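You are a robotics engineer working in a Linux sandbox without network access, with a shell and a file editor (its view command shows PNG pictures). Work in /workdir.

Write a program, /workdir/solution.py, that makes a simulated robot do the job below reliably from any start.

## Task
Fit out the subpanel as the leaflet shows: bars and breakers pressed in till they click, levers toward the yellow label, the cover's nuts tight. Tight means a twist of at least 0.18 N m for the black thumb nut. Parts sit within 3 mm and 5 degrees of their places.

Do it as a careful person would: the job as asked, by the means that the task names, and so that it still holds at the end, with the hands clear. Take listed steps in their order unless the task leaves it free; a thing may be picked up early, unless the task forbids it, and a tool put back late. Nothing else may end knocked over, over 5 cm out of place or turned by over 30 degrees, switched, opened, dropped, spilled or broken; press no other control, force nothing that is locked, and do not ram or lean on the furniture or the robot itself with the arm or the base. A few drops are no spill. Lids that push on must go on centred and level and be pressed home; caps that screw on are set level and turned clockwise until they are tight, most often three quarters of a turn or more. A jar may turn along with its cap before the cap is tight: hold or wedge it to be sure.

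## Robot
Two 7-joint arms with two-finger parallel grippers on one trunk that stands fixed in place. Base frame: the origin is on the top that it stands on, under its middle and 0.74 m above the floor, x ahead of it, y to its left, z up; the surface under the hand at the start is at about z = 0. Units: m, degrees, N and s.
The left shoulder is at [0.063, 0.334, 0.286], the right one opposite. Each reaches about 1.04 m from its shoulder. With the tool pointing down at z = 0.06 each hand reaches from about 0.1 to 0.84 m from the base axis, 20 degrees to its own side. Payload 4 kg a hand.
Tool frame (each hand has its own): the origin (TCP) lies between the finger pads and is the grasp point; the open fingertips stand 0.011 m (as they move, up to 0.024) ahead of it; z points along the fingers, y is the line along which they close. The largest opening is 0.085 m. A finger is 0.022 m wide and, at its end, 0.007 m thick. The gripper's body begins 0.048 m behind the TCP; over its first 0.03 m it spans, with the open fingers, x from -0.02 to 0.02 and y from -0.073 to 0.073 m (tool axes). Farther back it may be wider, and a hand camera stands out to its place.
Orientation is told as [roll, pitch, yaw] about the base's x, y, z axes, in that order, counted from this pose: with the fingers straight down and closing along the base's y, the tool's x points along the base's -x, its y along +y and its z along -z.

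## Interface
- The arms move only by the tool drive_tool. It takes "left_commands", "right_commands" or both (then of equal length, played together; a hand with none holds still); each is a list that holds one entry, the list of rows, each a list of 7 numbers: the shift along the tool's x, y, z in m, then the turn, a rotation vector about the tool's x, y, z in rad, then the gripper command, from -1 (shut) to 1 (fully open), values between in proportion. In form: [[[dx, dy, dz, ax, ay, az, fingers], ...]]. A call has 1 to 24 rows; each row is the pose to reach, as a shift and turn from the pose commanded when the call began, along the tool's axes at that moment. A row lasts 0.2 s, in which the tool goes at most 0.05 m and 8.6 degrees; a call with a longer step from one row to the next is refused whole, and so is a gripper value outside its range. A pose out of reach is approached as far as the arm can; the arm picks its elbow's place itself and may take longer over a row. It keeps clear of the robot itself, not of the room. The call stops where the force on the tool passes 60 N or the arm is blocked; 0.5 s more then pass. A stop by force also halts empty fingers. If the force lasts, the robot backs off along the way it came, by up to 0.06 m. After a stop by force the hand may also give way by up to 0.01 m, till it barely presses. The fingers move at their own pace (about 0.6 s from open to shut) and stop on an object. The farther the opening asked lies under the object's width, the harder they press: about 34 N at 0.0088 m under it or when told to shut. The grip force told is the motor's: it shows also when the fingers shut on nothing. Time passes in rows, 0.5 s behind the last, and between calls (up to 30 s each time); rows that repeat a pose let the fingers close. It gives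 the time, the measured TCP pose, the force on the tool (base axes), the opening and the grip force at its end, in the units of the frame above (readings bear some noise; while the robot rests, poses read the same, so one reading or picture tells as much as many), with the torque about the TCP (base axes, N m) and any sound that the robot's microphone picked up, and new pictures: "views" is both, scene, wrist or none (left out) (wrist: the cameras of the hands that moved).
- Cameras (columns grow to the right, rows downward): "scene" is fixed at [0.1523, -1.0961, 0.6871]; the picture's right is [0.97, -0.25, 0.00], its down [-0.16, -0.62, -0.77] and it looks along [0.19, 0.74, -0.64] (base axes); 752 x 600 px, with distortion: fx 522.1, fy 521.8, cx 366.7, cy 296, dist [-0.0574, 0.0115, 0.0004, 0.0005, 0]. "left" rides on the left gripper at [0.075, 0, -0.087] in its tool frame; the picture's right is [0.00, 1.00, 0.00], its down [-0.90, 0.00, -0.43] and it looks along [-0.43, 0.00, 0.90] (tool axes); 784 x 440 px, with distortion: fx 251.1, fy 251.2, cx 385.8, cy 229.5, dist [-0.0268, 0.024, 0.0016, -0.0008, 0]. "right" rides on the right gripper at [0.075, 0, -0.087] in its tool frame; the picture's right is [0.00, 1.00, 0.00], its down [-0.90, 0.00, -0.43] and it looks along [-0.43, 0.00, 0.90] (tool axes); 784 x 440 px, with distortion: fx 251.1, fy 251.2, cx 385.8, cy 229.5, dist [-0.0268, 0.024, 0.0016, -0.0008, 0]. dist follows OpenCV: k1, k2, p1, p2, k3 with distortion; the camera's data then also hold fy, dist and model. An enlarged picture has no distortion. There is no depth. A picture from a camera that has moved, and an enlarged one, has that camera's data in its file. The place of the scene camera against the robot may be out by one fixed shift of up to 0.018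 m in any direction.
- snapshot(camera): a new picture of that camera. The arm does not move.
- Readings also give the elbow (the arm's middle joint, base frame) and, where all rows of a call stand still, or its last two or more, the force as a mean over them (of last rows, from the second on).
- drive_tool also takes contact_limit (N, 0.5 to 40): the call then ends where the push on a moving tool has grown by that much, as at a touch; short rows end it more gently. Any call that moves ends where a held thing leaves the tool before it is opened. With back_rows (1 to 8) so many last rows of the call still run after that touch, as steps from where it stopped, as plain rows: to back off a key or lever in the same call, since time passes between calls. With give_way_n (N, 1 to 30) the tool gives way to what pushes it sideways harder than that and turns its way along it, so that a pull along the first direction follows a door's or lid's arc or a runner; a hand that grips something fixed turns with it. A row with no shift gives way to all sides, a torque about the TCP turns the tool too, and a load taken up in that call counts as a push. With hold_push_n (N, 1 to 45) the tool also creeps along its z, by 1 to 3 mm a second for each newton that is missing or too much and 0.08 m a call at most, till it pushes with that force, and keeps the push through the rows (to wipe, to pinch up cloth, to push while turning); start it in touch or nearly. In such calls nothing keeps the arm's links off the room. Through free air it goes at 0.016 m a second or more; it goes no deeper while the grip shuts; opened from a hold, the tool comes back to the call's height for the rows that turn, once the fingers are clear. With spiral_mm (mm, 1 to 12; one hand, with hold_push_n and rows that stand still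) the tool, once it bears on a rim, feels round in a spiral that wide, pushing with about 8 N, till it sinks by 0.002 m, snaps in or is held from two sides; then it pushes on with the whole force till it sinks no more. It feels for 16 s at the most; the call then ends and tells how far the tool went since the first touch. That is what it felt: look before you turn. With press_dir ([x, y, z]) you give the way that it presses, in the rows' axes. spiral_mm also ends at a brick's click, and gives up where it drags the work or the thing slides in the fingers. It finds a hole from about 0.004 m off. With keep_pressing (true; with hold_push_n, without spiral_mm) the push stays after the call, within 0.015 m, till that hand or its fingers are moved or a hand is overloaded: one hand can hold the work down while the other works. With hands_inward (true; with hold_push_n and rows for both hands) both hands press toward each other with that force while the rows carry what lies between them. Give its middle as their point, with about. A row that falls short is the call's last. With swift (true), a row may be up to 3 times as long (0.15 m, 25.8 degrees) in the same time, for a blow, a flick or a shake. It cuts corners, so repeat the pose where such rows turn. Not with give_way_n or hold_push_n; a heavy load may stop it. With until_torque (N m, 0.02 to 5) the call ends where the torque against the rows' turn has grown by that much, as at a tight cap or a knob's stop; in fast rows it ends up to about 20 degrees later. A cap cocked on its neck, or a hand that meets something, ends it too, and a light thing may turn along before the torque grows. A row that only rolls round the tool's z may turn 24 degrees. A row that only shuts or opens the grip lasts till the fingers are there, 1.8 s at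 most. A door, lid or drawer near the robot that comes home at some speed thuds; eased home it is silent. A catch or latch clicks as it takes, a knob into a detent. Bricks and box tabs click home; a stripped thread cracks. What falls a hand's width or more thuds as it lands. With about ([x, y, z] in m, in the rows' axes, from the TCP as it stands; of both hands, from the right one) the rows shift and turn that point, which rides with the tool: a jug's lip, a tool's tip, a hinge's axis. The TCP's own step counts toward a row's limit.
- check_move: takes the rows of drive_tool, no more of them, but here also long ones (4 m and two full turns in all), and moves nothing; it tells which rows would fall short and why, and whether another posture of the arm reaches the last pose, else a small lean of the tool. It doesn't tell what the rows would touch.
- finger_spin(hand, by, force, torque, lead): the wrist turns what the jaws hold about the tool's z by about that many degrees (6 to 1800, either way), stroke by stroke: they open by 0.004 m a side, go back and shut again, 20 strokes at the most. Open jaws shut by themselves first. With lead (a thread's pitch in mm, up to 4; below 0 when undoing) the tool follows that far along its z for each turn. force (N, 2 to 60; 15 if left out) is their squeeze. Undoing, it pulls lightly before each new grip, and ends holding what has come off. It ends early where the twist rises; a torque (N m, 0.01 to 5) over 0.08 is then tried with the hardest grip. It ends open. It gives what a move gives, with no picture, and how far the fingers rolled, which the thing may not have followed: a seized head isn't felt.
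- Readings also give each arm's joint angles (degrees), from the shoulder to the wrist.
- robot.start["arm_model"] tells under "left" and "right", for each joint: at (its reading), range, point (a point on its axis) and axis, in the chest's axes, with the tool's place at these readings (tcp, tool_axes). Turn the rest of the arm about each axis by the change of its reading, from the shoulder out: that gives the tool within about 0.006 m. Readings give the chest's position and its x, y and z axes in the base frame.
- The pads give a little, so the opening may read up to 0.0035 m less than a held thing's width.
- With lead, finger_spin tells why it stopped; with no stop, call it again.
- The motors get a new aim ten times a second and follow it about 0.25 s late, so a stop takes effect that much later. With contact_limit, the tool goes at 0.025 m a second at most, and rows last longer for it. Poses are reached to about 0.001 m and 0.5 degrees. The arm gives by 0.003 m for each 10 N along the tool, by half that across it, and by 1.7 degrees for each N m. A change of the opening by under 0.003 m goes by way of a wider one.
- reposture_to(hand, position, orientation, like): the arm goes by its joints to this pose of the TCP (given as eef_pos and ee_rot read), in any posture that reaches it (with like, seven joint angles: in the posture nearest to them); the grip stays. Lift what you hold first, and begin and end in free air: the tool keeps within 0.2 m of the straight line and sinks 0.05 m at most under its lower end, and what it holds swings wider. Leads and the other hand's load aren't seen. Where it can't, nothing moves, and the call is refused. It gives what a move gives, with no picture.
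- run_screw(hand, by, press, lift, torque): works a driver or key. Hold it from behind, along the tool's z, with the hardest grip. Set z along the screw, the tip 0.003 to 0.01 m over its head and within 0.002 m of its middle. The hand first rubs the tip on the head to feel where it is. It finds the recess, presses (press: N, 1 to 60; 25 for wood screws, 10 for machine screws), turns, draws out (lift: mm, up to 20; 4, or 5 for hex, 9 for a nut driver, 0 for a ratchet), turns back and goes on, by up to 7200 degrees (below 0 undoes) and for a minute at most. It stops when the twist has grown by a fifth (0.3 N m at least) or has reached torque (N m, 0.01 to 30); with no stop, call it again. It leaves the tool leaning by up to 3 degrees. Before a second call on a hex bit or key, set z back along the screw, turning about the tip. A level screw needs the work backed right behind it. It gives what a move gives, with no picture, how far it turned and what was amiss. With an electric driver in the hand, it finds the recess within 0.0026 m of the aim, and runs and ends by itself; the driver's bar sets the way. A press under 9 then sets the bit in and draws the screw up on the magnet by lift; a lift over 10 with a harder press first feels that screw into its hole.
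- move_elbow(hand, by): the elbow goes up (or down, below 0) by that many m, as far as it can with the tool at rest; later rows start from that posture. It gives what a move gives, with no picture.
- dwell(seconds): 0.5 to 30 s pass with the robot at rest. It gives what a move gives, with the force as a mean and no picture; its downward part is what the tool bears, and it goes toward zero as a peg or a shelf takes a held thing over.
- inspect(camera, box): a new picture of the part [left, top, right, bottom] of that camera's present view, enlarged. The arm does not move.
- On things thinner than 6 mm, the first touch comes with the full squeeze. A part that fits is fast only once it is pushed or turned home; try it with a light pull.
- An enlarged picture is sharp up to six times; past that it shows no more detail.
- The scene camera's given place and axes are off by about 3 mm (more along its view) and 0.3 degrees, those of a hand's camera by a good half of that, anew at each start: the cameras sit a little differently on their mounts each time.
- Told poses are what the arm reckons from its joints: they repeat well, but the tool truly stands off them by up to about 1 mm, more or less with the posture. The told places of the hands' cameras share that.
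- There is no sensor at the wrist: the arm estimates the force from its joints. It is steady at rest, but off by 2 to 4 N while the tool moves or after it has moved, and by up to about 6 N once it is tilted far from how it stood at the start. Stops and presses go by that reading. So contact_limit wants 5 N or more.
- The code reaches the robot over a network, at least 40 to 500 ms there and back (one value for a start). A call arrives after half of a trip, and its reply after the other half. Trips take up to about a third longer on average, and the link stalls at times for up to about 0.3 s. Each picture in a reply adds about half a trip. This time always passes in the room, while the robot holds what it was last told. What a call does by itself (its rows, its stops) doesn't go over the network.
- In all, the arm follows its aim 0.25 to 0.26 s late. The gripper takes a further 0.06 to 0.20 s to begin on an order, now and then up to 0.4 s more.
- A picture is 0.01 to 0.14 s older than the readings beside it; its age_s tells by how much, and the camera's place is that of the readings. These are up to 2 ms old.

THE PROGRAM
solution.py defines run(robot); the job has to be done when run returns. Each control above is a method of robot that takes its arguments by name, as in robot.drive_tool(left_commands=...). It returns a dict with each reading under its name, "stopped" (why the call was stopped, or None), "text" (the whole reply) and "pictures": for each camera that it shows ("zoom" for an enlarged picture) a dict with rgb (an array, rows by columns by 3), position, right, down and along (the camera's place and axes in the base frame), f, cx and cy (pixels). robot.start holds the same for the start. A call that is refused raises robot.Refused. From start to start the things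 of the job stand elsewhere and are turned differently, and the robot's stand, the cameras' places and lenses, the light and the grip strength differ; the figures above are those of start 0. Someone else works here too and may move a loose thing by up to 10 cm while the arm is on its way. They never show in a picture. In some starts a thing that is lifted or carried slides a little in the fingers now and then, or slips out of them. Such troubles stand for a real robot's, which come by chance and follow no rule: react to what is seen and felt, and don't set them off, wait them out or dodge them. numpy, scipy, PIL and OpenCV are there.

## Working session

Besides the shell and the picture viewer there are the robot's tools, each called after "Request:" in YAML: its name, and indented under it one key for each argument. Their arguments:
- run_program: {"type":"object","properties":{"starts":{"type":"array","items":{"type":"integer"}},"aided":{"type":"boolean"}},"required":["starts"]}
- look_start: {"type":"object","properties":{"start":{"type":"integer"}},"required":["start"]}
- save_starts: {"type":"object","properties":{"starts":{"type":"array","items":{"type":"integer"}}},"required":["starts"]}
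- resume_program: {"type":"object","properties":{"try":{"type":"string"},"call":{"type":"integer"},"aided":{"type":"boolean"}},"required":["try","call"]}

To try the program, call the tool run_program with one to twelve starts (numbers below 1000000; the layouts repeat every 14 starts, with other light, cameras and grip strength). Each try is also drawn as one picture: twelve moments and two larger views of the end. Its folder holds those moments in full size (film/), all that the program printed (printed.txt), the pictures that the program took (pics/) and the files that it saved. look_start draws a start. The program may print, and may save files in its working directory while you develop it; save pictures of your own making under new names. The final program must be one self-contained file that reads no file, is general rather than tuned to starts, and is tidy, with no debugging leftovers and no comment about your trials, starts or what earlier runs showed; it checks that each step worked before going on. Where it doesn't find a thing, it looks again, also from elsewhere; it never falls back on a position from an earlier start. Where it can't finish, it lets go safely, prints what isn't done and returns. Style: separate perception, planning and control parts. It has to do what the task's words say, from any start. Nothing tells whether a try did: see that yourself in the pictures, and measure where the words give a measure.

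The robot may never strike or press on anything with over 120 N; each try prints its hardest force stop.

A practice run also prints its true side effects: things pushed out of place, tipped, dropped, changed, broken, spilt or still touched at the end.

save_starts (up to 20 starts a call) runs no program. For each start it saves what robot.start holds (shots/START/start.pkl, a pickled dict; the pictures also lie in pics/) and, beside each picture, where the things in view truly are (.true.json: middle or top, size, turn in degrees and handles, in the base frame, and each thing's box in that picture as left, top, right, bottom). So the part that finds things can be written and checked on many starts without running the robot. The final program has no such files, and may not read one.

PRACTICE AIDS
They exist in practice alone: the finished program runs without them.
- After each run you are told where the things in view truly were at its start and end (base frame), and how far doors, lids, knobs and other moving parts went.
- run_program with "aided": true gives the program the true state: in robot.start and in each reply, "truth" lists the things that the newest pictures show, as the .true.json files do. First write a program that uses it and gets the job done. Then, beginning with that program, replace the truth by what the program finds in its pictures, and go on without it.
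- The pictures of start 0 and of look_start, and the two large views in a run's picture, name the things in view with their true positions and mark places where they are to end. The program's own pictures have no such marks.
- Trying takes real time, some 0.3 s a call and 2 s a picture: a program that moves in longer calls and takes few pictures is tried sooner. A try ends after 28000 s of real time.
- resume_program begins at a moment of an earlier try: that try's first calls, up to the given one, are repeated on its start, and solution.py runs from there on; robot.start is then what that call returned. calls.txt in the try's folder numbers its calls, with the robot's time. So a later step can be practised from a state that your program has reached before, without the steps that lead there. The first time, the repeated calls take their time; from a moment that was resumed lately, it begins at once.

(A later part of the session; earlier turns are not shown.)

```bash
cd /workdir; cat src/20_fit.py src/35_track.py
```

```text
# ======================================================================================================================
# Perception: pictures, and models fitted to their edges
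# ======================================================================================================================

class Picture:
    """One picture from a hand's camera. `fix` corrects the told camera pose; the gripper hides a part of the view."""

    def __init__(self, data, fix, tool, opening):
        self.rgb = np.asarray(data['rgb'])
        self.smooth = cv2.GaussianBlur(self.rgb, (0, 0), 0.7)
        axes = np.array([data['right'], data['down'], data['along']], float).T
        self.told = frame(data['position'], Rotation.from_matrix(axes).as_matrix())
        self.focal = np.array([data['f'], data.get('fy', data['f'])], float)
        self.centre = np.array([data['cx'], data['cy']], float)
        self.size = np.array(self.rgb.shape[1::-1])
        self.fix, self.tool = fix, tool
        self.hand = [(gripper_shape(round(opening / MM), camera=False, pad=1.5), tool)]

    @property
    def pose(self):
        return nudged(self.told, self.fix, self.told)

    @property
    def eye(self):
        return self.pose[:3, 3]

    def project(self, points, pose=None):
        local = carry(inverse(self.pose if pose is None else pose), points)
        return self.centre + self.focal * local[..., :2] / np.maximum(local[..., 2:], 1e-3)

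    def rays(self, pixels):
        flat = (np.asarray(pixels, float).reshape(-1, 2) - self.centre) / self.focal
        return unit(np.c_[flat, np.ones(len(flat))]) @ self.pose[:3, :3].T

    def on_level(self, pixels, z):
        """Where the pixels' rays meet the level z."""
        rays = self.rays(pixels)
        return self.eye + rays * ((z - self.eye[2]) / np.minimum(rays[:, 2], -1e-3))[:, None]

    def holds(self, pixels, border=2):
        return ((pixels > border) & (pixels < self.size - 1 - border)).all(-1)

    def shown(self, bodies):
        """A mask of the pixels in which any of these bodies, or the hand, should show."""
        pixels = np.stack(np.meshgrid(*(np.arange(1.5, n, 4) for n in self.size)), -1)
        depth = cast([*bodies, *self.hand], self.eye, self.rays(pixels))[0].reshape(pixels.shape[:2])
        mask = cv2.dilate(np.isfinite(depth).astype(np.uint8), np.ones((3, 3), np.uint8))
        return cv2.resize(mask, tuple(self.size.tolist()), interpolation=cv2.INTER_NEAREST) > 0

    def logs(self):
        return np.ascontiguousarray(np.log(self.smooth + np.float32(8)).transpose(2, 0, 1))

    def coolness(self):
        """About zero on wood, higher on white, grey and black, lower in the shadows on wood."""
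        cool = self.logs[2] - self.logs[0]
        return cool - np.percentile(cool, 25)

    def colours(self):
        """Masks of the colours that tell the parts apart."""
        red, green, blue = self.logs
        bright = self.smooth.max(2) / np.percentile(self.smooth.max(2), 80)
        masks = {'red': (red - green > 0.8) & (green - blue < 0.5), 'green': (green - red > 0.05) & (2 * green - red - blue > 0.35) & (green > blue),
                 'blue': (blue - green > 0.15) & (blue - red > 0.4),
                 'yellow': (green - blue > 0.65) & (red - green < 0.42 * (green - blue)) & (bright > 0.4)}
        dark = (bright < 0.15) | ((bright < 0.4) & (self.coolness > 0))
        return {**masks, 'black': dark & ~np.any(list(masks.values()), 0), 'pale': (self.coolness > 0.25) & (bright > 0.4)}


def sample(image, pixels):
    pixels = pixels.astype(np.float32)
    return cv2.remap(image, pixels[..., 0], pixels[..., 1], cv2.INTER_LINEAR, borderMode=cv2.BORDER_REPLICATE).astype(np.float32)


def cast(bodies, eye, rays):
    """The depth and material that each ray meets first among (shape, pose) pairs."""
    depth, material = np.full(len(rays), np.inf), np.full(len(rays), TABLE)
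    for shape, pose in bodies:
        found, kind = shape.cast(carry(inverse(pose), eye), rays @ pose[:3, :3])
        material, depth = np.where(found < depth, kind, material), np.minimum(found, depth)
    return depth, material


class Outline:
    """The edge points of a posed shape that a picture should show, each with the change of colour across it."""

    LEAST_CONTRAST = 45

    def __init__(self, picture, shape, pose, others=()):
        self.picture, eye = picture, picture.eye
        local, tangents = shape.edges(carry(inverse(pose), eye))
        index = np.flatnonzero(picture.holds(picture.project(carry(pose, local)), 3))
        points = carry(pose, local[index])
        reach = np.linalg.norm(points - eye, axis=1)
        rays = unit(points - eye)
        bodies = [(shape, pose), *others, *picture.hand]
        seen = cast(bodies, eye, rays)[0] > reach - 0.4 * MM
        across = np.cross(rays, tangents[index] @ pose[:3, :3].T)
        seen &= np.linalg.norm(across, axis=1) > 0.25
        index, points, reach, rays, across = index[seen], points[seen], reach[seen], rays[seen], unit(across[seen])
        steps = np.array([-2.2, -0.3, 0.3, 2.2])[:, None, None] / picture.focal[0]
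        sides = cast(bodies, eye, unit(rays + steps * across).reshape(-1, 3))[1].reshape(4, -1)
        change = PALETTE[sides[2]] - PALETTE[sides[1]]
        keep = (sides[0] == sides[1]) & (sides[2] == sides[3]) & (sides != HAND).all(0)
        keep &= np.linalg.norm(change, axis=1) > self.LEAST_CONTRAST
        self.index, self.sides, self.change = index[keep], sides[1:3, keep], unit(change[keep])
        self.local, points = local[self.index], points[keep]
        self.pixels = picture.project(points)
        self.along = unit(picture.project(points + 1e-4 * tangents[self.index] @ pose[:3, :3].T) - self.pixels)
        aside = (picture.project(points + 1e-4 * across[keep]) - self.pixels) / 1e-4
        normal = self.along[:, ::-1] * (1, -1)
        self.normal = normal * np.sign((normal * aside).sum(1))[:, None]
        self.scale = float(np.median(np.abs((normal * aside).sum(1)))) if len(points) else 1.0

    def __len__(self):
        return len(self.local)

    def profiles(self, reach):
        """How steeply the colour changes in the expected way, at offsets (pixels) across each edge point."""
        step = max(0.5, reach / 30)
        offsets = np.arange(-math.ceil(reach / step) - 2, math.ceil(reach / step) + 3) * step
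        line = self.pixels[:, None] + offsets[:, None] * self.normal[:, None]
        colour = sum(sample(self.picture.smooth, line + k * self.along[:, None]) for k in (-1.5, 0, 1.5)) / 3
        level = (colour * self.change[:, None]).sum(2)
        span = 2 if step < 0.8 else 1
        slope = level[:, 2 + span:level.shape[1] - 2 + span] - level[:, 2 - span:-2 - span]
        return offsets[2:-2], slope

    def strength(self, slope):
        """Slopes as shares from 0 to 1, high only at the steepest place around."""
        around = cv2.dilate(slope.astype(np.float32), np.ones((1, 9), np.uint8))
        return np.clip(slope / np.maximum(around, 1e-3), 0, 1) ** 3 * np.clip((slope - 3) / 22, 0, 1)

    def match(self, reach):
        """The offset of the best edge within reach of each point, and a weight for it."""
        offsets, slope = self.profiles(reach)
        peaks = np.zeros_like(slope)
        peaks[:, 1:-1] = np.where((slope[:, 1:-1] >= slope[:, :-2]) & (slope[:, 1:-1] > slope[:, 2:]), slope[:, 1:-1], 0)
        best = np.clip((np.sqrt(np.maximum(peaks, 0)) * np.exp(-0.5 * (offsets / reach) ** 2)).argmax(1), 1, len(offsets) - 2)
        rows = np.arange(len(best))
        a, b, c = slope[rows, best - 1], slope[rows, best], slope[rows, best + 1]
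        fine = np.clip((c - a) / np.maximum(2 * (2 * b - a - c), 1e-6), -0.5, 0.5)
        return offsets[best] + fine * (offsets[1] - offsets[0]), np.clip((peaks[rows, best] - 4) / 25, 0, 1)

    def offsets(self, pose, camera=None):
        """How far (pixels) the edge points move across their edges with another pose of the thing or the camera."""
        return ((self.picture.project(carry(pose, self.local), camera) - self.pixels) * self.normal).sum(1)


# A pose, and the share of the edges expected there that were found.
Fit = collections.namedtuple('Fit', 'pose score')


def twists(**ranges):
    """A grid of twists; each of x, y, z (mm) and rx, ry, rz (degrees) is given as (reach, step)."""
    axes = []
    for name, size in zip(('x', 'y', 'z', 'rx', 'ry', 'rz'), spreads(1, 1, 1, 1, 1, 1)):
        reach, step = ranges.get(name, (0, 1))
        axes.append(np.arange(-int(reach / step), int(reach / step) + 1) * step * size)
    return np.stack(np.meshgrid(*axes), -1).reshape(-1, 6)


def spreads(x, y, z, rx, ry, rz):
    return np.r_[np.array([x, y, z]) * MM, np.radians([rx, ry, rz])]


def vote(pictures, shape, pose, grid, others=(), pivot=None):
    """The best of the poses that the grid's twists lead to, by the edges that each would explain."""
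    pivot = frame(carry(pose, shape.middle)) if pivot is None else pivot
    total, count = np.zeros(len(grid)), 0
    for picture in pictures:
        outline = Outline(picture, shape, pose, others)
        if len(outline) < 5:
            continue
        slopes = np.stack([outline.offsets(nudged(pose, 1e-4 * e, pivot)) for e in np.eye(6)], 1) / 1e-4
        thin = max(1, len(outline) // 300)
        moved = slopes[::thin] @ grid.T
        offsets, slope = outline.profiles(min(np.abs(moved).max() + 2, 150))
        step = offsets[1] - offsets[0]
        blur = max(2, round(1.2 * MM * outline.scale / step))
        strength = cv2.dilate(outline.strength(slope)[::thin], np.ones((1, blur | 1), np.uint8))
        strength = cv2.GaussianBlur(strength, (0, 0), sigmaX=0.5 * blur + 0.3, sigmaY=0.01)
        cells = np.clip(np.round((moved - offsets[0]) / step), 0, len(offsets) - 1).astype(np.int32)
        total += np.take_along_axis(strength, cells, 1).sum(0) * thin
        count += len(outline)
    return Fit(nudged(pose, grid[total.argmax()], pivot), total.max() / (count + 10)) if count else Fit(pose, 0.0)


def refine(pictures, shape, pose, spread, others=(), pivot=None, reaches=(2.5, 1.5, 0.8, 0.6), camera_spread=None):
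    """Draw the pose onto the pictures' edges, sought within each of `reaches` (mm) in turn.

    `spread` tells how far the pose may stray. With `camera_spread`, the correction that the pictures share is fitted too.
    """
    pivot = frame(carry(pose, shape.middle)) if pivot is None else pivot
    state, score = np.zeros(6), 0.0
    if camera_spread is not None:
        state, spread = np.r_[state, pictures[0].fix], np.r_[spread, camera_spread]
    for reach in reaches:
        outlines = [o for o in (Outline(p, shape, nudged(pose, state[:6], pivot), others) for p in pictures) if len(o) >= 5]
        if not outlines:
            return Fit(pose, 0.0)

        def moved(s):
            cameras = [nudged(o.picture.told, s[6:], o.picture.told) if len(s) > 6 else None for o in outlines]
            return np.concatenate([o.offsets(nudged(pose, s[:6], pivot), c) for o, c in zip(outlines, cameras)])

        slopes = np.stack([moved(state + 1e-5 * e) for e in np.eye(len(state))], 1) / 1e-5
        reach_px = [max(2.0, reach * MM * o.scale) for o in outlines]
        found, weight = (np.concatenate(v) for v in zip(*[o.match(r) for o, r in zip(outlines, reach_px)]))
        width = np.concatenate([np.full(len(o), r) for o, r in zip(outlines, reach_px)])
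        noise = np.concatenate([np.full(len(o), 1.0 + 0.3 * MM * o.scale) for o in outlines])
        change = np.zeros(len(state))
        for narrow in (1.0, 0.6, 0.4, 0.4):
            w = weight / (1 + ((found - slopes @ change) / (narrow * width)) ** 2) ** 2 / noise ** 2
            normal = slopes.T @ (w[:, None] * slopes) + np.diag(spread ** -2.0)
            change = np.linalg.solve(normal, slopes.T @ (w * found) - state / spread ** 2)
        state = state + change
        if camera_spread is not None:
            pictures[0].fix[:] = state[6:]
        hit = np.abs(found - slopes @ change) < noise
        score = float((np.minimum(1.5 * weight, 1) * hit).sum() / (len(hit) + 5))
    return Fit(nudged(pose, state[:6], pivot), score)


# ======================================================================================================================
# Perception: following things closely
# ======================================================================================================================

def calibrate(pictures, housing, others):
    """Fit the housing and the camera's place on its hand together, from pictures taken with the hand turned about.

    Each picture alone shows the housing off by the camera's own error, which turns with the hand: that gives a first guess.
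    """
    pictures[0].fix[:] = 0
    fits = [settle_on([picture], housing.shape, [housing.pose], others, reach=14, turn_reach=3) for picture in pictures]
    equations = np.vstack([fit.score ** 2 * np.c_[np.eye(3, 2), -picture.told[:3, :3], fit.pose[:3, 3] - TABLE_LEVEL * UP]
                           for fit, picture in zip(fits, pictures)] + [0.1 * np.eye(3, 6, 2)])
    x, y, *pictures[0].fix[:3] = np.linalg.lstsq(equations[:, :5], equations[:, 5], rcond=None)[0]
    guess = standing(x, y, TABLE_LEVEL, yaw_of(max(fits, key=lambda fit: fit.score).pose))
    return refine(pictures, housing.shape, guess, spreads(5, 5, 0.01, 0.01, 0.01, 3), others,
                  reaches=(3, 2, 1, 0.7, 0.6), camera_spread=spreads(2, 2, 3, 0.3, 0.3, 0.3))


def refit_housing(picture, housing, others, point):
    """The housing as it stands now, most exact at the given point."""
    def from_guess(pose):
        return refine([picture], housing.shape, pose, spreads(2, 2, 0.7, 0.1, 0.1, 0.7), others, frame(point))

    fit = from_guess(housing.pose)
    if fit.score < 0.7:
        wide = from_guess(vote([picture], housing.shape, housing.pose, twists(x=(12, 1.5), y=(12, 1.5), rz=(4, 0.5)), others).pose)
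        fit = wide if wide.score > fit.score + 0.05 else fit
    return fit


def refit_resting(pictures, part, others):
    """A loose part from close by. Where it is not clear how it lies, the other ways are tried too."""
    kind, picture = part.kind, pictures[-1]
    found = seen_again(picture, part, others)
    if len(pictures) > 1:
        return judged(picture, kind, refine(pictures, kind.shape, found.pose, spreads(3, 3, 3, 0.1, 0.1, 3), others), others)
    rivals = []
    if found.score < 0.85:
        rivals.append(judged(picture, kind, settle_on([picture], kind.shape, [found.pose], others, reach=28), others))
    if kind is not COVER and (found.score < 0.6 or kind is NUT):
        rivals.append(part_on_ray(picture, kind, picture.project(carry(found.pose, kind.patches.mean(0))), kind.rests, others))
    return max([found, *rivals], key=lambda thing: thing.score + 0.04 * (thing is found))


def refit_held(picture, shape, hold, others):
    """A part's pose in the tool's frame. It can slide between the pads and turn about the line along which they close."""
    tool = picture.tool
    fit = refine([picture], shape, tool @ hold, spreads(0.7, 0.7, 0.4, 0.5, 0.8, 0.8), others, tool)
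    grid = twists(x=(10, 1), z=(9, 1.5), ry=(15, 1.5))
    slid = refine([picture], shape, vote([picture], shape, tool @ hold, grid, others, tool).pose,
                  spreads(2, 0.7, 2, 0.5, 4, 1), others, tool)
    fit = slid if slid.score > fit.score + 0.07 else fit
    return Fit(inverse(tool) @ fit.pose, fit.score)
```

```bash
cd /workdir; cat src/30_find.py; cat dev/mock.py; cat dev/rec.py dev/build.py dev/ed.py
```

```text
# ======================================================================================================================
# Perception: finding the things
# ======================================================================================================================

LEAST_SCORE = 0.42


class TopView:
    """The table from straight above, sharp at one level, pieced together from pictures."""

    CELL = 0.003

    def __init__(self, pictures, level, x=(-0.06, 0.72), y=(-0.9, 0.9)):
        self.pictures = pictures
        self.points = np.stack(np.broadcast_arrays(np.arange(*x, self.CELL)[None], np.arange(*y, self.CELL)[:, None], level), -1)
        self.pixels = [p.project(self.points) for p in pictures]
        slant = np.stack([np.where(p.holds(pixels) & (sample(p.shown([]).astype(np.uint8), pixels) == 0),
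                                   np.linalg.norm(self.points - p.eye, axis=2) / (p.eye[2] - level), np.inf)
                          for p, pixels in zip(pictures, self.pixels)])
        self.source, self.seen = slant.argmin(0), slant.min(0) < 2

    def of(self, feature):
        """The map of a feature, which is a function of a picture."""
        layers = np.stack([sample(feature(p), pixels) for p, pixels in zip(self.pictures, self.pixels)])
        return np.take_along_axis(layers, self.source[None], 0)[0]

    def slabs(self, feature, length, width, yaws=range(0, 180, 4), flanks=((0, 1), (0, -1), (1, 0), (-1, 0)), without=()):
        """Poses of the rectangles in which a feature stands most clearly higher than on their flanks."""
        seen = self.seen & (self.of(lambda p: p.shown(without).astype(np.uint8)) == 0)
        layers = np.dstack([self.of(feature) * seen, seen]).astype(np.float32)
        side = int(math.hypot(*seen.shape))
        cells, rim = np.maximum(np.round((np.array([length, width]) - 0.004) / self.CELL), 1).astype(int), 4
        found = []
        for yaw in yaws:
            warp = cv2.getRotationMatrix2D((seen.shape[1] / 2, seen.shape[0] / 2), yaw, 1)
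            warp[:, 2] += (side - np.array(seen.shape[::-1])) / 2
            turned = cv2.warpAffine(layers, warp, (side, side))

            def mean(size, least_seen):
                total = cv2.blur(turned, tuple(size.tolist()))
                return np.where(total[..., 1] > least_seen, total[..., 0] / np.maximum(total[..., 1], 0.01), np.nan)

            around = [mean(np.array([rim, cells[1]]), 0.2), mean(np.array([cells[0], rim]), 0.2)]
            inside, steps = mean(cells, 0.6), []
            for flank in flanks:
                offset = np.array(flank) * ((cells + rim) // 2 + 2)
                steps.append(inside - np.roll(around[abs(flank[1])], -offset[::-1], (0, 1)))
            steps = np.clip(np.nan_to_num(steps), -0.1, 0.8)
            score = cv2.blur((steps.min(0) + steps.mean(0)).astype(np.float32), (3, 3))
            for _ in range(3):
                _, best, _, peak = cv2.minMaxLoc(score)
                cv2.circle(score, peak, 15, -1, -1)
                x, y = cv2.invertAffineTransform(warp) @ (*peak, 1) * self.CELL + self.points[0, 0, :2]
                found.append((best, standing(x, y, 0, yaw)))
        poses = []
        for _, pose in sorted(found, key=lambda f: -f[0]):
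            if all(distance(pose, p) > 0.03 for p in poses):
                poses.append(pose)
        return poses[:4]


def paleness(picture):
    return np.clip(picture.coolness, 0, 0.5)


def darkness(picture):
    return -np.log(picture.smooth[..., 2] + np.float32(25))


def best_views(pictures, point, count):
    """The pictures that show the point from most nearly above."""
    showing = [p for p in pictures if p.holds(p.project(point), 12)]
    return sorted(showing, key=lambda p: np.linalg.norm((p.eye - point)[:2]))[:count]


def settle_on(pictures, shape, guesses, others=(), reach=10, turn_reach=6):
    """The best fit near any of the guesses for something that rests on the table or on a tray."""
    grid = twists(x=(reach, 2), y=(reach, 2), rz=(turn_reach, min(turn_reach, math.degrees(0.002 / shape.radius))))
    fits = sorted((vote(pictures, shape, guess, grid, others) for guess in guesses), key=lambda f: -f.score)
    fits = [refine(pictures, shape, fit.pose, spreads(4, 4, 1.5, 0.1, 0.1, 6), others) for fit in fits[:2]]
    return max(fits, key=lambda f: f.score, default=Fit(np.eye(4), 0.0))


def find_large(pictures, shape, guesses):
    """The best fit in the two nearest views; as two cameras need not agree, it is judged in each view alone."""
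    fits = [settle_on(best_views(pictures, guess[:3, 3], 2), shape, [guess], reach=16, turn_reach=4) for guess in guesses]
    best = max(fits, key=lambda f: f.score)
    alone = [settle_on([picture], shape, [best.pose], turn_reach=1) for picture in best_views(pictures, best.pose[:3, 3], 2)]
    return Fit(best.pose, max([best.score, sum(fit.score for fit in alone) / 2]))


def find_housing(pictures, shape=HOUSING):
    """By its grey box or its dark row of slots. Which way round it stands is left open."""
    guesses = TopView(pictures, 0.06).slabs(paleness, 0.31, 0.194) + TopView(pictures, 0.034).slabs(darkness, 0.2115, 0.086)
    if shape is not HOUSING:
        guesses += [guess @ turn('z', 180) for guess in guesses]
    return find_large(pictures, shape, guesses)


def label_evidence(pictures, pose):
    """Above zero where the yellow label is on the front wall of the housing so posed, below where it is on the back."""
    evidence = 0.0
    for side in (1, -1):
        points = carry(pose, np.array([(x, -97.3 * side, z) for x in range(-40, 41, 5) for z in range(38, 56, 3)]) * MM)
        shares = []
        for picture in pictures:
            pixels, facing = picture.project(points), -side * unit(picture.eye - points.mean(0)) @ pose[:3, 1]
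            if facing > 0.15 and picture.holds(pixels).all():
                column, row = np.round(pixels).astype(int).T
                if not picture.shown([])[row, column].any():
                    red, green, blue = picture.logs[:, row, column]
                    shares.append(np.mean((green - blue > 0.65) & (red - green < 0.6 * (green - blue))))
        evidence += side * (max(shares, default=0.3) - 0.3)
    return evidence


def find_leaflet(pictures, known):
    """By the pale strip along its lower edge."""
    view = TopView(pictures, 0.008, x=(0.42, 0.67), y=(-0.6, 0.6))
    strip = view.slabs(paleness, 0.42, 0.02, range(-114, -64, 2), ((0, -1),), known)[0]
    pose = leaflet_pose(*carry(strip, (0, -0.007, 0))[:2], yaw_of(strip))
    return Fit(pose, settle_on(pictures, LEAFLET, [pose], known, reach=14, turn_reach=3).score)


def colour_agreement(picture, kind, pose, others):
    """How well the black and the telling colour of a part, so posed, match those in the picture."""
    pixels_per_mm = picture.focal[0] * MM / np.linalg.norm(picture.eye - pose[:3, 3])
    corners, step = picture.project(carry(pose, kind.shape.corners)), max(1, round(1.2 * pixels_per_mm))
    low, high = (np.clip(v, 0, picture.size - 1).astype(int) for v in (corners.min(0) - 4 * step, corners.max(0) + 4 * step))
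    column, row = np.meshgrid(*(np.arange(a, b + 1, step) for a, b in zip(low, high)))
    rays = picture.rays(np.stack([column, row], -1))
    depth, material = (v.reshape(row.shape) for v in cast([(kind.shape, pose)], picture.eye, rays))
    other_depth = cast([*others, *picture.hand], picture.eye, rays)[0].reshape(row.shape)
    counted = np.isinf(other_depth) | (depth < other_depth)
    agreement = []
    for colour in {kind.mark, 'black'} & {MATERIALS[m] for m in kind.shape.material} & set(picture.colours):
        expected, found = (material == MATERIALS.index(colour)) & counted, picture.colours[colour][row, column] & counted
        possible = np.isfinite(depth) if colour == 'pale' else expected
        shares = [(a & (cv2.dilate(b.astype(np.uint8), None) > 0)).sum() / (a.sum() + 5) for a, b in ((expected, found), (found, possible))]
        agreement.append(np.prod(shares))
    return float(np.mean(agreement))


def judged(picture, kind, fit, others):
    return Thing(kind.shape, fit.pose, kind, fit.score ** 0.65 * colour_agreement(picture, kind, fit.pose, others) ** 0.35)


def in_plain_view(picture, point, others):
    clear = cast([*others, *picture.hand], picture.eye, unit(point - picture.eye)[None])[0][0] > np.linalg.norm(point - picture.eye)
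    return clear and picture.holds(picture.project(point), 25)


def seen_again(picture, part, others):
    """The part as another picture shows it near its place."""
    return judged(picture, part.kind, settle_on([picture], part.shape, [part.pose], others), others)


def part_on_ray(picture, kind, pixel, rests, others, level=0.002):
    """The best fit of a part that has a patch of its telling colour at this pixel."""
    found = []
    for rest in rests:
        span = 360 // len(kind.turns) if abs(rest[2, 2]) > 0.99 else 360
        guesses = []
        for patch, yaw in itertools.product(kind.patches, range(0, span, 20)):
            pose = standing(0, 0, level, yaw) @ rest
            centre = carry(pose, patch)
            guesses.append(shift(*(picture.on_level(pixel, centre[2])[0] - centre)) @ pose)
        fit = settle_on([picture], kind.shape, guesses, others, reach=min(12, kind.shape.radius / MM / 4), turn_reach=10)
        found.append(judged(picture, kind, fit, others))
    return max(found, key=lambda t: t.score)


def blobs(picture, colour, others):
    """The middles of the patches of a colour that have a part's size and that no known thing explains."""
    pixels_per_mm = picture.focal[0] * MM / (picture.eye[2] - 0.03)
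    mask = (picture.colours[colour] & ~picture.shown(others)).astype(np.uint8)
    size = cv2.getStructuringElement(cv2.MORPH_ELLIPSE, (round(6 * pixels_per_mm) | 1,) * 2)
    mask = cv2.morphologyEx(mask, cv2.MORPH_OPEN if colour == 'black' else cv2.MORPH_CLOSE, size)
    least, most = {'black': (200, 3000), 'green': (35, 6000)}.get(colour, (150, 6000))
    for contour in cv2.findContours(mask, cv2.RETR_EXTERNAL, cv2.CHAIN_APPROX_SIMPLE)[0]:
        moments = cv2.moments(cv2.convexHull(contour))
        if moments['m00'] > 0:
            pixel = np.array([moments['m10'], moments['m01']]) / moments['m00']
            spot = picture.on_level(pixel, 0.03)[0]
            area = moments['m00'] * (((spot - picture.eye) @ picture.pose[:3, 2]) / picture.focal[0] / MM) ** 2
            if least < area < most and picture.holds(pixel, 8):
                yield pixel


def find_parts(pictures, wanted, table):
    """The wanted parts (a list of kinds) that show in the pictures besides the things known."""
    found, known = [], table.bodies()

    def keep(candidates):
        for part in sorted(candidates, key=lambda t: -t.score):
            alone = all(t.shape.gap(carry(inverse(t.pose), [part.middle]))[0] > 0.008 for t in found)
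            if part.score > LEAST_SCORE and alone and sum(t.kind is part.kind for t in found) < wanted.count(part.kind):
                found.append(part)
                known.append((part.shape, part.pose))

    def explained(picture, pixel, candidates):
        bodies = [(t.shape, t.pose) for t in candidates if t.score > 0.8]
        return np.isfinite(cast(bodies, picture.eye, picture.rays(pixel))[0][0])

    if COVER in wanted:
        guesses = TopView(pictures, 0.007, y=table.span).slabs(darkness, 0.207, 0.052, without=known)
        fit = find_large(pictures, COVER.shape, [shift(z=0.003) @ guess for guess in guesses])
        keep([Thing(COVER.shape, fit.pose, COVER, fit.score)])
    for colour in ('green', 'blue', 'red', 'yellow', 'black', 'pale'):
        kinds = [kind for kind in dict.fromkeys(wanted) if kind.mark == colour]
        if not kinds:
            continue
        if colour == 'pale':
            hiding = [body for body in known if body[0] is not COVER.shape]
            slabs = TopView(pictures, 0.018, y=table.span).slabs(paleness, 0.106, 0.014, range(0, 180, 6), without=hiding)
            seeds = [(p, p.project(spot)) for spot in (s[:3, 3] + 0.018 * UP for s in slabs) for p in best_views(pictures, spot, 2)]
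        else:
            seeds = [(p, pixel) for p in pictures for pixel in blobs(p, colour, known) if table.holds(p.on_level(pixel, 0.03)[0])]
        candidates = []
        for picture, pixel in sorted(seeds, key=lambda seed: seed[0].rays(seed[1])[0, 2]):
            if not explained(picture, pixel, candidates):
                parts = [part_on_ray(picture, kind, pixel, kind.rests[:1], known) for kind in kinds]
                if 0.25 < max(t.score for t in parts) < 0.8:
                    tumbled = max((part_on_ray(picture, kind, pixel, kind.rests[1:], known) for kind in kinds), key=lambda t: t.score)
                    tumbled.score -= 0.08
                    parts.append(tumbled)
                candidates.append(max(parts, key=lambda t: t.score))
        keep(candidates)
    return found


def find_span(pictures):
    """Where the table ends to the right and to the left: there the rows of the top view turn dark."""
    view = TopView(pictures, 0.0, x=(0.12, 0.54))
    y, profile = view.points[:, 0, 1], np.percentile(view.of(lambda p: p.smooth[..., 1]), 88, axis=1)
    dark = (profile < 0.58 * np.median(profile[np.abs(y) < 0.25])) & (view.seen.mean(1) > 0.7)
    return y[dark & (y < -0.25)].max(initial=y[0]), y[dark & (y > 0.25)].min(initial=y[-1])


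def find_room(pictures, table):
    """Places on the bare wood, or under loose parts: x, y and how far the wood reaches around each."""
    view = TopView(pictures, 0.0, x=(0.05, 0.62), y=table.span)
    wood = cv2.medianBlur((np.abs(view.of(lambda p: p.coolness) - 0.03) < 0.26).astype(np.uint8), 9) > 0
    vacant = view.of(lambda p: p.shown([(t.shape, t.pose) for t in table.parts if t.kind is not COVER]).astype(np.uint8)) > 0
    room = cv2.distanceTransform(np.pad((wood | vacant) & view.seen, 1).astype(np.uint8), cv2.DIST_L2, 5)[1:-1, 1:-1]
    return np.dstack([view.points[..., :2], room * view.CELL])[::3, ::3].reshape(-1, 3)
import sys; sys.path.insert(0, '/workdir/dev')
from lib import *
LEAF = {0:(0.672,-0.202,-86),1:(0.681,0.111,-90),2:(0.674,0.192,-86),3:(0.59,0.168,-89),4:(0.639,-0.199,-92),5:(0.628,0.198,-88),6:(0.689,0.152,-91),7:(0.659,0.124,-82),8:(0.682,0.103,-92),9:(0.681,0.172,-92),10:(0.666,-0.181,-92),11:(0.673,0.124,-86),12:(0.675,0.117,-90),13:(0.649,0.04,-88)}
SPAN = {0:(-0.87,0.38),10:(-0.87,0.38),4:(-0.81,0.44),3:(-0.41,0.84),5:(-0.41,0.84),13:(-0.56,0.68)}
class Refused(Exception): pass
class Mock:
    Refused = Refused
    def __init__(self, i, seed=0, trouble=0.0):
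        self.rng = np.random.default_rng(seed); self.trouble = trouble
        self.start = start(i); self.t = 0; self.n = 0; self.pics = 0; self.heard = None; self.issues = []
        self.housing, self.parts = true_things(i)
        if i == 5: self.parts.append(Thing(GROMMET.shape, standing(0.093, 0.249, 0, 30), GROMMET))
        if i == 10 and sum(p.kind is NUT for p in self.parts) < 2: self.parts.append(Thing(NUT.shape, standing(0.155, 0.088, 0, 0), NUT))
< truncated lines 262-288 >
...h = self.held[s]
        def hit(pts, skip, depth):
            if pts[:, 2].min() < -depth: return 'table'
            for t in self.things():
                if t in skip or np.linalg.norm(t.middle - self.tool[s][:3, 3]) > t.shape.radius + 0.25: continue
                loc = carry(inverse(t.pose), pts); loc = loc[(np.abs(loc - t.shape.middle) < t.shape.size / 2).all(1)]
                if len(loc) and t.shape.gap(loc).min() < -depth: return t.kind.name if t.kind else 'housing' if t is self.housing else 'leaflet/tray'
        r = hit(pts, [h[0]] if h else [], 0.8 * MM)
        if r: return 'hand on ' + r
        if h:
            d = self.seat_of(h[0])
            if d is not None:
                if d[2, 3] < h[0].kind.thread + 1 * MM and h[0].kind.clicks and h[0] not in self.seated: self.heard = 'snap'; self.seated.append(h[0])
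                return 'seat' if d[2, 3] < h[0].kind.thread else None
            r = hit(carry(h[0].pose, h[0].shape.points), [h[0]], 0.3 * MM)
            return r and 'part on ' + r
    def put(self, s, T):
        self.tool[s] = T
        if self.held[s]: self.held[s][0].pose = T @ self.held[s][1]
    def drop(self, s):
        part = self.held[s][0]; self.held[s] = None
        if self.seat_of(part) is not None and self.seat_of(part)[2, 3] < 8 * MM: self.done[part] = self.t; return
        low = part.level
        if low > 0.008 or min(abs(tilt_of(part.pose) - tilt_of(r)) for r in part.kind.rests) > 8:
            self.note('dropped %s from %.3f' % (part.kind.name, low))
            for k in range(500):
                part.pose = standing(*(part.middle[:2] * (k == 0) + (k > 0) * self.tool[s][:2, 3] + self.rng.normal(size=2) * (0.02 + k * 0.0005)), 0, self.rng.uniform(0, 360)) @ part.kind.rests[self.rng.integers(len(part.kind.rests))]
                pts = carry(part.pose, part.shape.points)
                if 0.18 < part.middle[0] < 0.5 and all(t is part or t.shape.gap(carry(inverse(t.pose), pts)).min() > 0.01 for t in self.things()): break
            print('      lies at', fmt(part.pose))
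    def fingers(self, s, w):
        if self.held[s]:
            if w > self.w[s] + 1 * MM: self.drop(s)
            else: return
        if w < self.w[s]:
            T = self.tool[s]
            for p in self.parts:
                g = np.stack(np.meshgrid(np.arange(-11, 11.1, 2), np.arange(-43, 43, 0.25), np.arange(-12, 0.1, 2), indexing='ij'), -1).reshape(-1, 3) * MM
                if np.linalg.norm(p.middle - T[:3, 3]) > 0.1: continue
                g = g[np.abs(g[:, 1]) < self.w[s] / 2] + [0, 0, fingertip(min(self.w[s], 0.05)) - 0.7 * MM]
                y = g[p.shape.gap(carry(inverse(p.pose) @ T, g)) < 0, 1]
                if len(y) and y.max() - y.min() > w:
                    hold = shift(y=-(y.max() + y.min()) / 2) @ inverse(T) @ p.pose
                    self.held[s] = (p, inverse(T) @ p.pose if p in self.done else hold); self.w[s] = y.max() - y.min(); self.put(s, T); return
        self.w[s] = w
    def drive_tool(self, views, left_commands=None, right_commands=None, contact_limit=None, until_torque=None):
        s = 'left' if left_commands else 'right'; rows = (left_commands or right_commands)[0]; assert 1 <= len(rows) <= 24
        T0 = self.tool[s]; self.t += 0.8
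        for r in rows:
            self.fingers(s, (r[6] + 1) / 2 * FULL_OPENING)
            T = T0 @ frame(r[:3], rotation(r[3:6])); A = self.tool[s]; D = inverse(A) @ T
            roll = distance(A, T) < 1e-5 and tilt_of(D) < 0.01
            if distance(A, T) > 0.05 or angle_between(A, T) > (24 if roll else 8.6): raise Refused('step too long %s' % fmt(D))
            self.t += max(0.2, distance(A, T) / 0.025 if contact_limit else 0)
            if until_torque and self.held[s]:
                nut = self.held[s][0]; d = self.seat_of(nut); deg = -yaw_of(T @ inverse(A))
                off = np.linalg.norm((T @ self.held[s][1] - nut.pose)[:2, 3])
                if d is None or off > 0.0015: self.note('stroke off centre %.1f' % (off / MM))
                if d is not None and d[2, 3] < 0 and deg > 1: return self.reply('the torque grew')
                nut.pose = shift(z=-deg / 360 * MM) @ nut.pose @ turn('z', -deg); self.tool[s] = T; self.held[s] = nut, inverse(T) @ nut.pose
            else:
              for u in np.linspace(0, 1, 2 + int(distance(A, T) / (0.0005 if contact_limit and distance(A, T) < 0.002 else 0.003)))[1:]:
                B = self.tool[s]; self.put(s, blend(A, T, u)); c = self.touch(s) if self.tool[s][2, 3] <= B[2, 3] + 1e-5 and distance(A, T) > 1e-5 else None
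                if c:
                    if c not in ('seat', 'part on table') or not contact_limit: self.note('%s (limit %s)' % (c, contact_limit))
                    self.put(s, B); return self.reply('force')
            q = self.chain[s].solve(T, self.q[s], 0.02)
            if q is None: self.note('no ik in drive')
            else: self.q[s] = q
        return self.reply()
    def reposture_to(self, hand, position, orientation, like):
        a, b = self.q[hand], np.radians(like); self.t += travel([a, b]); slip = self.held[hand] and self.rng.random() < self.trouble and self.held[hand][0].kind is not COVER
        if self.held[hand] and self.rng.random() < self.trouble:
            p, h = self.held[hand]; tw = self.rng.normal(size=6) * spreads(2, 0, 2, 0, 3, 0); self.held[hand] = p, frame(tw[:3], rotation(tw[3:])) @ h; self.note('slid %s' % fmt(frame(tw[:3], rotation(tw[3:]))))
        for u in np.linspace(0, 1, 8):
            self.q[hand] = a + u * (b - a); self.put(hand, self.chain[hand].forward(self.q[hand])[0])
            c = self.touch(hand)
            if c: self.note('reposture: ' + c)
            if slip and u > 0.1: self.drop(hand); self.w[hand] = 0; return self.reply('it left the tool')
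        if not self.held[hand] and self.tool[hand][2, 3] < 0.2 and self.rng.random() < self.trouble:
            p = min(self.parts, key=lambda p: np.linalg.norm(p.middle - self.tool[hand][:3, 3]))
            old = p.pose
            for k in range(30 if p not in self.done and p.kind is not COVER else 0):
                p.pose = shift(*self.rng.uniform(-0.07, 0.07, 2)) @ old @ turn('z', self.rng.uniform(-40, 40) * (tilt_of(old) < 5)); pts = carry(p.pose, p.shape.points)
                if p.middle[0] > 0.14 and all(t is p or t.shape.gap(carry(inverse(t.pose), pts)).min() > 0.012 for t in self.things()): self.note('moved %s to %s' % (p.kind.name, fmt(p.pose))); break
                p.pose = old
        return self.reply()
    def inspect(self, camera, box):
        self.pics += 1; self.t += 0.15
        z = 784 / (box[2] - box[0]); f = 251.1 * z; c = (np.array([385.8, 229.5]) - box[:2]) * z
        told = self.tool[camera] @ CAMERA_ON_TOOL; cam = nudged(told, self.err[camera], told)
        u, v = np.meshgrid(np.arange(784), np.arange(440)); rays = unit(np.stack([(u - c[0]) / f, (v - c[1]) / f, 1 + 0 * u], -1).reshape(-1, 3)) @ cam[:3, :3].T
        bodies = [(t.shape, t.pose) for t in self.things() + [self.label]] + [(gripper_shape(round(self.w[camera] / MM), camera=False), self.tool[camera])]
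        eye = cam[:3, 3]
        def mat(r): return np.concatenate([cast(bodies, eye, r[k:k + 20000])[1] for k in range(0, len(r), 20000)])
        R = rays.reshape(440, 784, 3); m = mat(R[1::3, 1::3].reshape(-1, 3)).reshape(147, 261).astype(np.uint8)
        edge = cv2.morphologyEx(m, cv2.MORPH_GRADIENT, np.ones((3, 3), np.uint8)) > 0
        up = lambda a: np.pad(a.repeat(3, 0).repeat(3, 1), ((0, 0), (0, 1)), 'edge')[:440]
        m, edge = up(m), up(edge); m[edge] = mat(R[edge])
        im = PALETTE[m.ravel()]; g = eye + rays * (eye[2] / np.maximum(-rays[:, 2], 1e-3))[:, None]
        im[(m.ravel() == TABLE) & ((g[:, 1] < self.span[0]) | (g[:, 1] > self.span[1]) | (g[:, 0] > 0.75))] = (90, 70, 55)
        im = cv2.GaussianBlur(im.reshape(440, 784, 3), (0, 0), 0.8) + self.rng.normal(size=(440, 784, 1)) * 2
        self.last = np.clip(im, 0, 255).astype(np.uint8)
        return self.reply(pictures={'zoom': dict(rgb=self.last, position=told[:3, 3], right=told[:3, 0], down=told[:3, 1], along=told[:3, 2], f=f, cx=c[0], cy=c[1])})
if __name__ == '__main__':
    import os
    if os.environ.get('REC'):
        import lib; d = '/workdir/runs/mock' + os.environ['REC']; os.makedirs(d, exist_ok=True); os.chdir(d); exec(open('/workdir/dev/rec.py').read(), lib.__dict__)
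    if os.environ.get('N'): del STEPS[int(os.environ['N']):]
    _tr = Planner.transfer
    def tr(self, kind, seat):
        t0 = time.time(); t = _tr(self, kind, seat)
        print('  %4.0f' % m.t, kind.name, t and (t.arm.side, 'seat' if t.place is None else 'relay ' + fmt(t.place), 'hold %.0f cost %.0f' % (t.hold.cost, t.cost)), '%.1fs' % (time.time() - t0), flush=True)
        return t
    Planner.transfer = tr
    for a in sys.argv[2:]:
        t0 = time.time(); print('layout', a, flush=True); m = Mock(int(a) % 14, int(a), float(sys.argv[1])); run(m)
        print('== layout', a, 'done', len(m.done), 'sim %.0f calls %d pics %d real %.0f' % (m.t, m.n, m.pics, time.time() - t0), m.issues, flush=True)


import pickle, time
_n = [0]
_calls = [0]
_link = [None]
def fmt(P):
    return '[%.1f %.1f %.1f | %s]' % (*(P[:3, 3] * 1000), ' '.join('%.1f' % v for v in Rotation.from_matrix(P[:3, :3]).as_euler('xyz', degrees=True)))
def log(*a):
    print('%4.0f c%d' % (_link[0].readings['time_s'] if _link[0] else 0, _calls[0]), *a, flush=True)
_pic0 = Arm.picture
def _picture(self, corner, size):
    p = _pic0(self, corner, size)
    _n[0] += 1
    p.number = _n[0]
    with open('p%03d.pkl' % _n[0], 'wb') as f:
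        pickle.dump(dict(jpg=cv2.imencode('.webp', p.rgb[..., ::-1], [cv2.IMWRITE_WEBP_QUALITY, 96])[1], position=p.told[:3, 3], right=p.told[:3, 0], down=p.told[:3, 1], along=p.told[:3, 2], f=p.focal[0], cx=p.centre[0], cy=p.centre[1], fix=p.fix.copy(), tool=p.tool, width=self.width, side=self.side, time=self.link.readings['time_s'], state=_state()), f)
    return p
Arm.picture = _picture
_fitter = [None]
KINDS = dict(RED=RED, YELLOW=YELLOW, BLUE=BLUE, DOUBLE=DOUBLE, GROUND_BAR=GROUND_BAR, NEUTRAL_BAR=NEUTRAL_BAR, GROMMET=GROMMET, NUT=NUT, COVER=COVER)
def _kn(k): return [n for n, v in KINDS.items() if v is k][0]
def _state():
    f = _fitter[0]; t = f.table
    return dict(housing=t.housing and t.housing.pose.copy(), leaflet=t.leaflet.pose.copy(), parts=[(_kn(p.kind), p.pose.copy()) for p in t.parts], done=len(STEPS) - len(f.steps),
                held=f.held and (_kn(f.held.kind), f.held.pose.copy()), hold=f.hold and tuple(f.hold), span=t.span, label=f.label_known, placed=f.placed,
                fix=[(a.camera_fix.copy(), a.calibrated) for a in f.arms], arm=f.arm.side)
_init0 = Fitter.__init__
def _init(self, robot):
    _init0(self, robot); _fitter[0] = self; _link[0] = self.link
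Fitter.__init__ = _init
_call0 = Link.call
def _call(self, control, **a):
    try:
        r = _call0(self, control, **a)
    finally:
        _calls[0] += 1
    if r.get('stopped') or r.get('heard'):
        s = a.get('hand') or ('left' if 'left_commands' in a else 'right')
        log('    ', control, a.get('contact_limit', ''), 'stopped:', str(r.get('stopped'))[:70], '| heard:', r.get('heard'), '| F', r.get(s + '_force'), 'z %.1f' % (r[s + '_eef_pos'][2] / MM), 'w %.1f' % (r[s + '_gripper_width'] / MM), r.get('fingers rolled', ''))
    return r
Link.call = _call
def _wrap(owner, name, say):
    f0 = globals()[name] if owner is None else getattr(owner, name)
    def f(*a, **k):
        t0 = time.process_time()
        r = f0(*a, **k)
        s = say(r, *a, **k)
        if s: log(s, '(%.1fs)' % (time.process_time() - t0) if time.process_time() - t0 > 1 else '')
        return r
    if owner is None: globals()[name] = f
    else: setattr(owner, name, f)
_wrap(None, 'find_housing', lambda r, *a: 'housing %s %.2f' % (fmt(r.pose), r.score))
_wrap(None, 'find_leaflet', lambda r, *a: 'leaflet %s %.2f' % (fmt(r.pose), r.score))
_wrap(None, 'find_parts', lambda r, pics, *a: 'find p%d ' % pics[-1].number + ''.join('\n        %s %s %.2f' % (t.kind.name, fmt(t.pose), t.score) for t in r))
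_wrap(None, 'calibrate', lambda r, pics, *a: 'calib p%d %s %.2f fix %s %s' % (pics[-1].number, fmt(r.pose), r.score, (pics[0].fix[:3] / MM).round(1), np.degrees(pics[0].fix[3:]).round(2)))
_wrap(None, 'label_evidence', lambda r, *a: 'label %.2f' % r)
_wrap(None, 'refit_housing', lambda r, p, h, *a: '   housing p%d %s %.2f' % (p.number, fmt(inverse(h.pose) @ r.pose), r.score))
_wrap(None, 'refit_resting', lambda r, ps, part, *a: '   resting p%d %s d %s %.2f' % (ps[-1].number, fmt(r.pose), fmt(inverse(part.pose) @ r.pose), r.score))
_wrap(None, 'refit_held', lambda r, p, shape, hold, *a: '   held p%d %s %.2f' % (p.number, fmt(r.pose @ inverse(hold)), r.score))
_wrap(Planner, 'transfer', lambda t, self, kind, seat: '== %s %s' % (kind.name, t and (t.arm.side, fmt(t.part.pose), 'seat' if t.place is None else 'relay ' + fmt(t.place), 'hold %.0f cost %.0f' % (t.hold.cost, t.cost))))
_wrap(Fitter, 'press', lambda r, self, seat: '   press %s at %s' % (r, fmt(inverse(self.table.housing.pose @ seat) @ self.arm.pose @ self.hold.pose)))
_wrap(Fitter, 'pick', lambda r, self, part, hold: '   picked w %.1f (%.1f) off %s' % (self.arm.width / MM, hold.width / MM, fmt(self.hold.pose @ inverse(hold.pose))))
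_wrap(Fitter, 'seen_in_seat', lambda r, self, *a: '   in seat p%d %s' % (_n[0], fmt(r)))
_wrap(Planner, 'strokes', lambda s, self, *a: 'strokes %s' % (s and (s.arm.side, s.hold.lean, s.first, s.arc, round(s.cost)),))
_wrap(Arm, 'stroke', lambda r, self, poses, sq, *a: '   stroke %s %d %s F%s T%s w%.1f g%.0f' % (r, len(poses), fmt(self.pose), self.reading('force'), self.reading('ft_torque'), self.width / MM, self.reading('finger_force')))
_adv0 = Fitter.advance
def _advance(self, *a):
    with open('state%04d.pkl' % _calls[0], 'wb') as f: pickle.dump(dict(_state(), room=self.table.room, n=_n[0], start={k: v for k, v in self.link.robot.start.items() if k != 'pictures'}), f)
    return _adv0(self, *a)
Fitter.advance = _advance
import sys, glob
def source(extra=()):
    return ''.join(open(f).read() for f in sorted(glob.glob('/workdir/src/*.py')) + ['/workdir/dev/%s.py' % e for e in extra])
if __name__ == '__main__':
    open('/workdir/solution.py', 'w').write(source(sys.argv[1:]))
    compile(source(sys.argv[1:]), 'solution.py', 'exec')
def sub(f, a, b, n=1):
    s=open(f).read(); assert s.count(a)>=1, (f,a); open(f,'w').write(s.replace(a,b) if n==0 else s.replace(a,b,n))
def between(f, a, b, new):
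    s=open(f).read(); i=s.index(a); k=s.index(b,i) if b else len(s); open(f,'w').write(s[:i]+new+s[k:])
S='/workdir/src/'
HEAD,SHAPE,MODELS,KINDS,FIT,FIND,TRACK,KIN,PLAN,ARM,JOB=[S+n+'.py' for n in '00_head 10_shape 15_models 17_kinds 20_fit 30_find 35_track 40_kin 45_plan 60_arm 70_job'.split()]
MOCK,REC='/workdir/dev/mock.py','/workdir/dev/rec.py'
```

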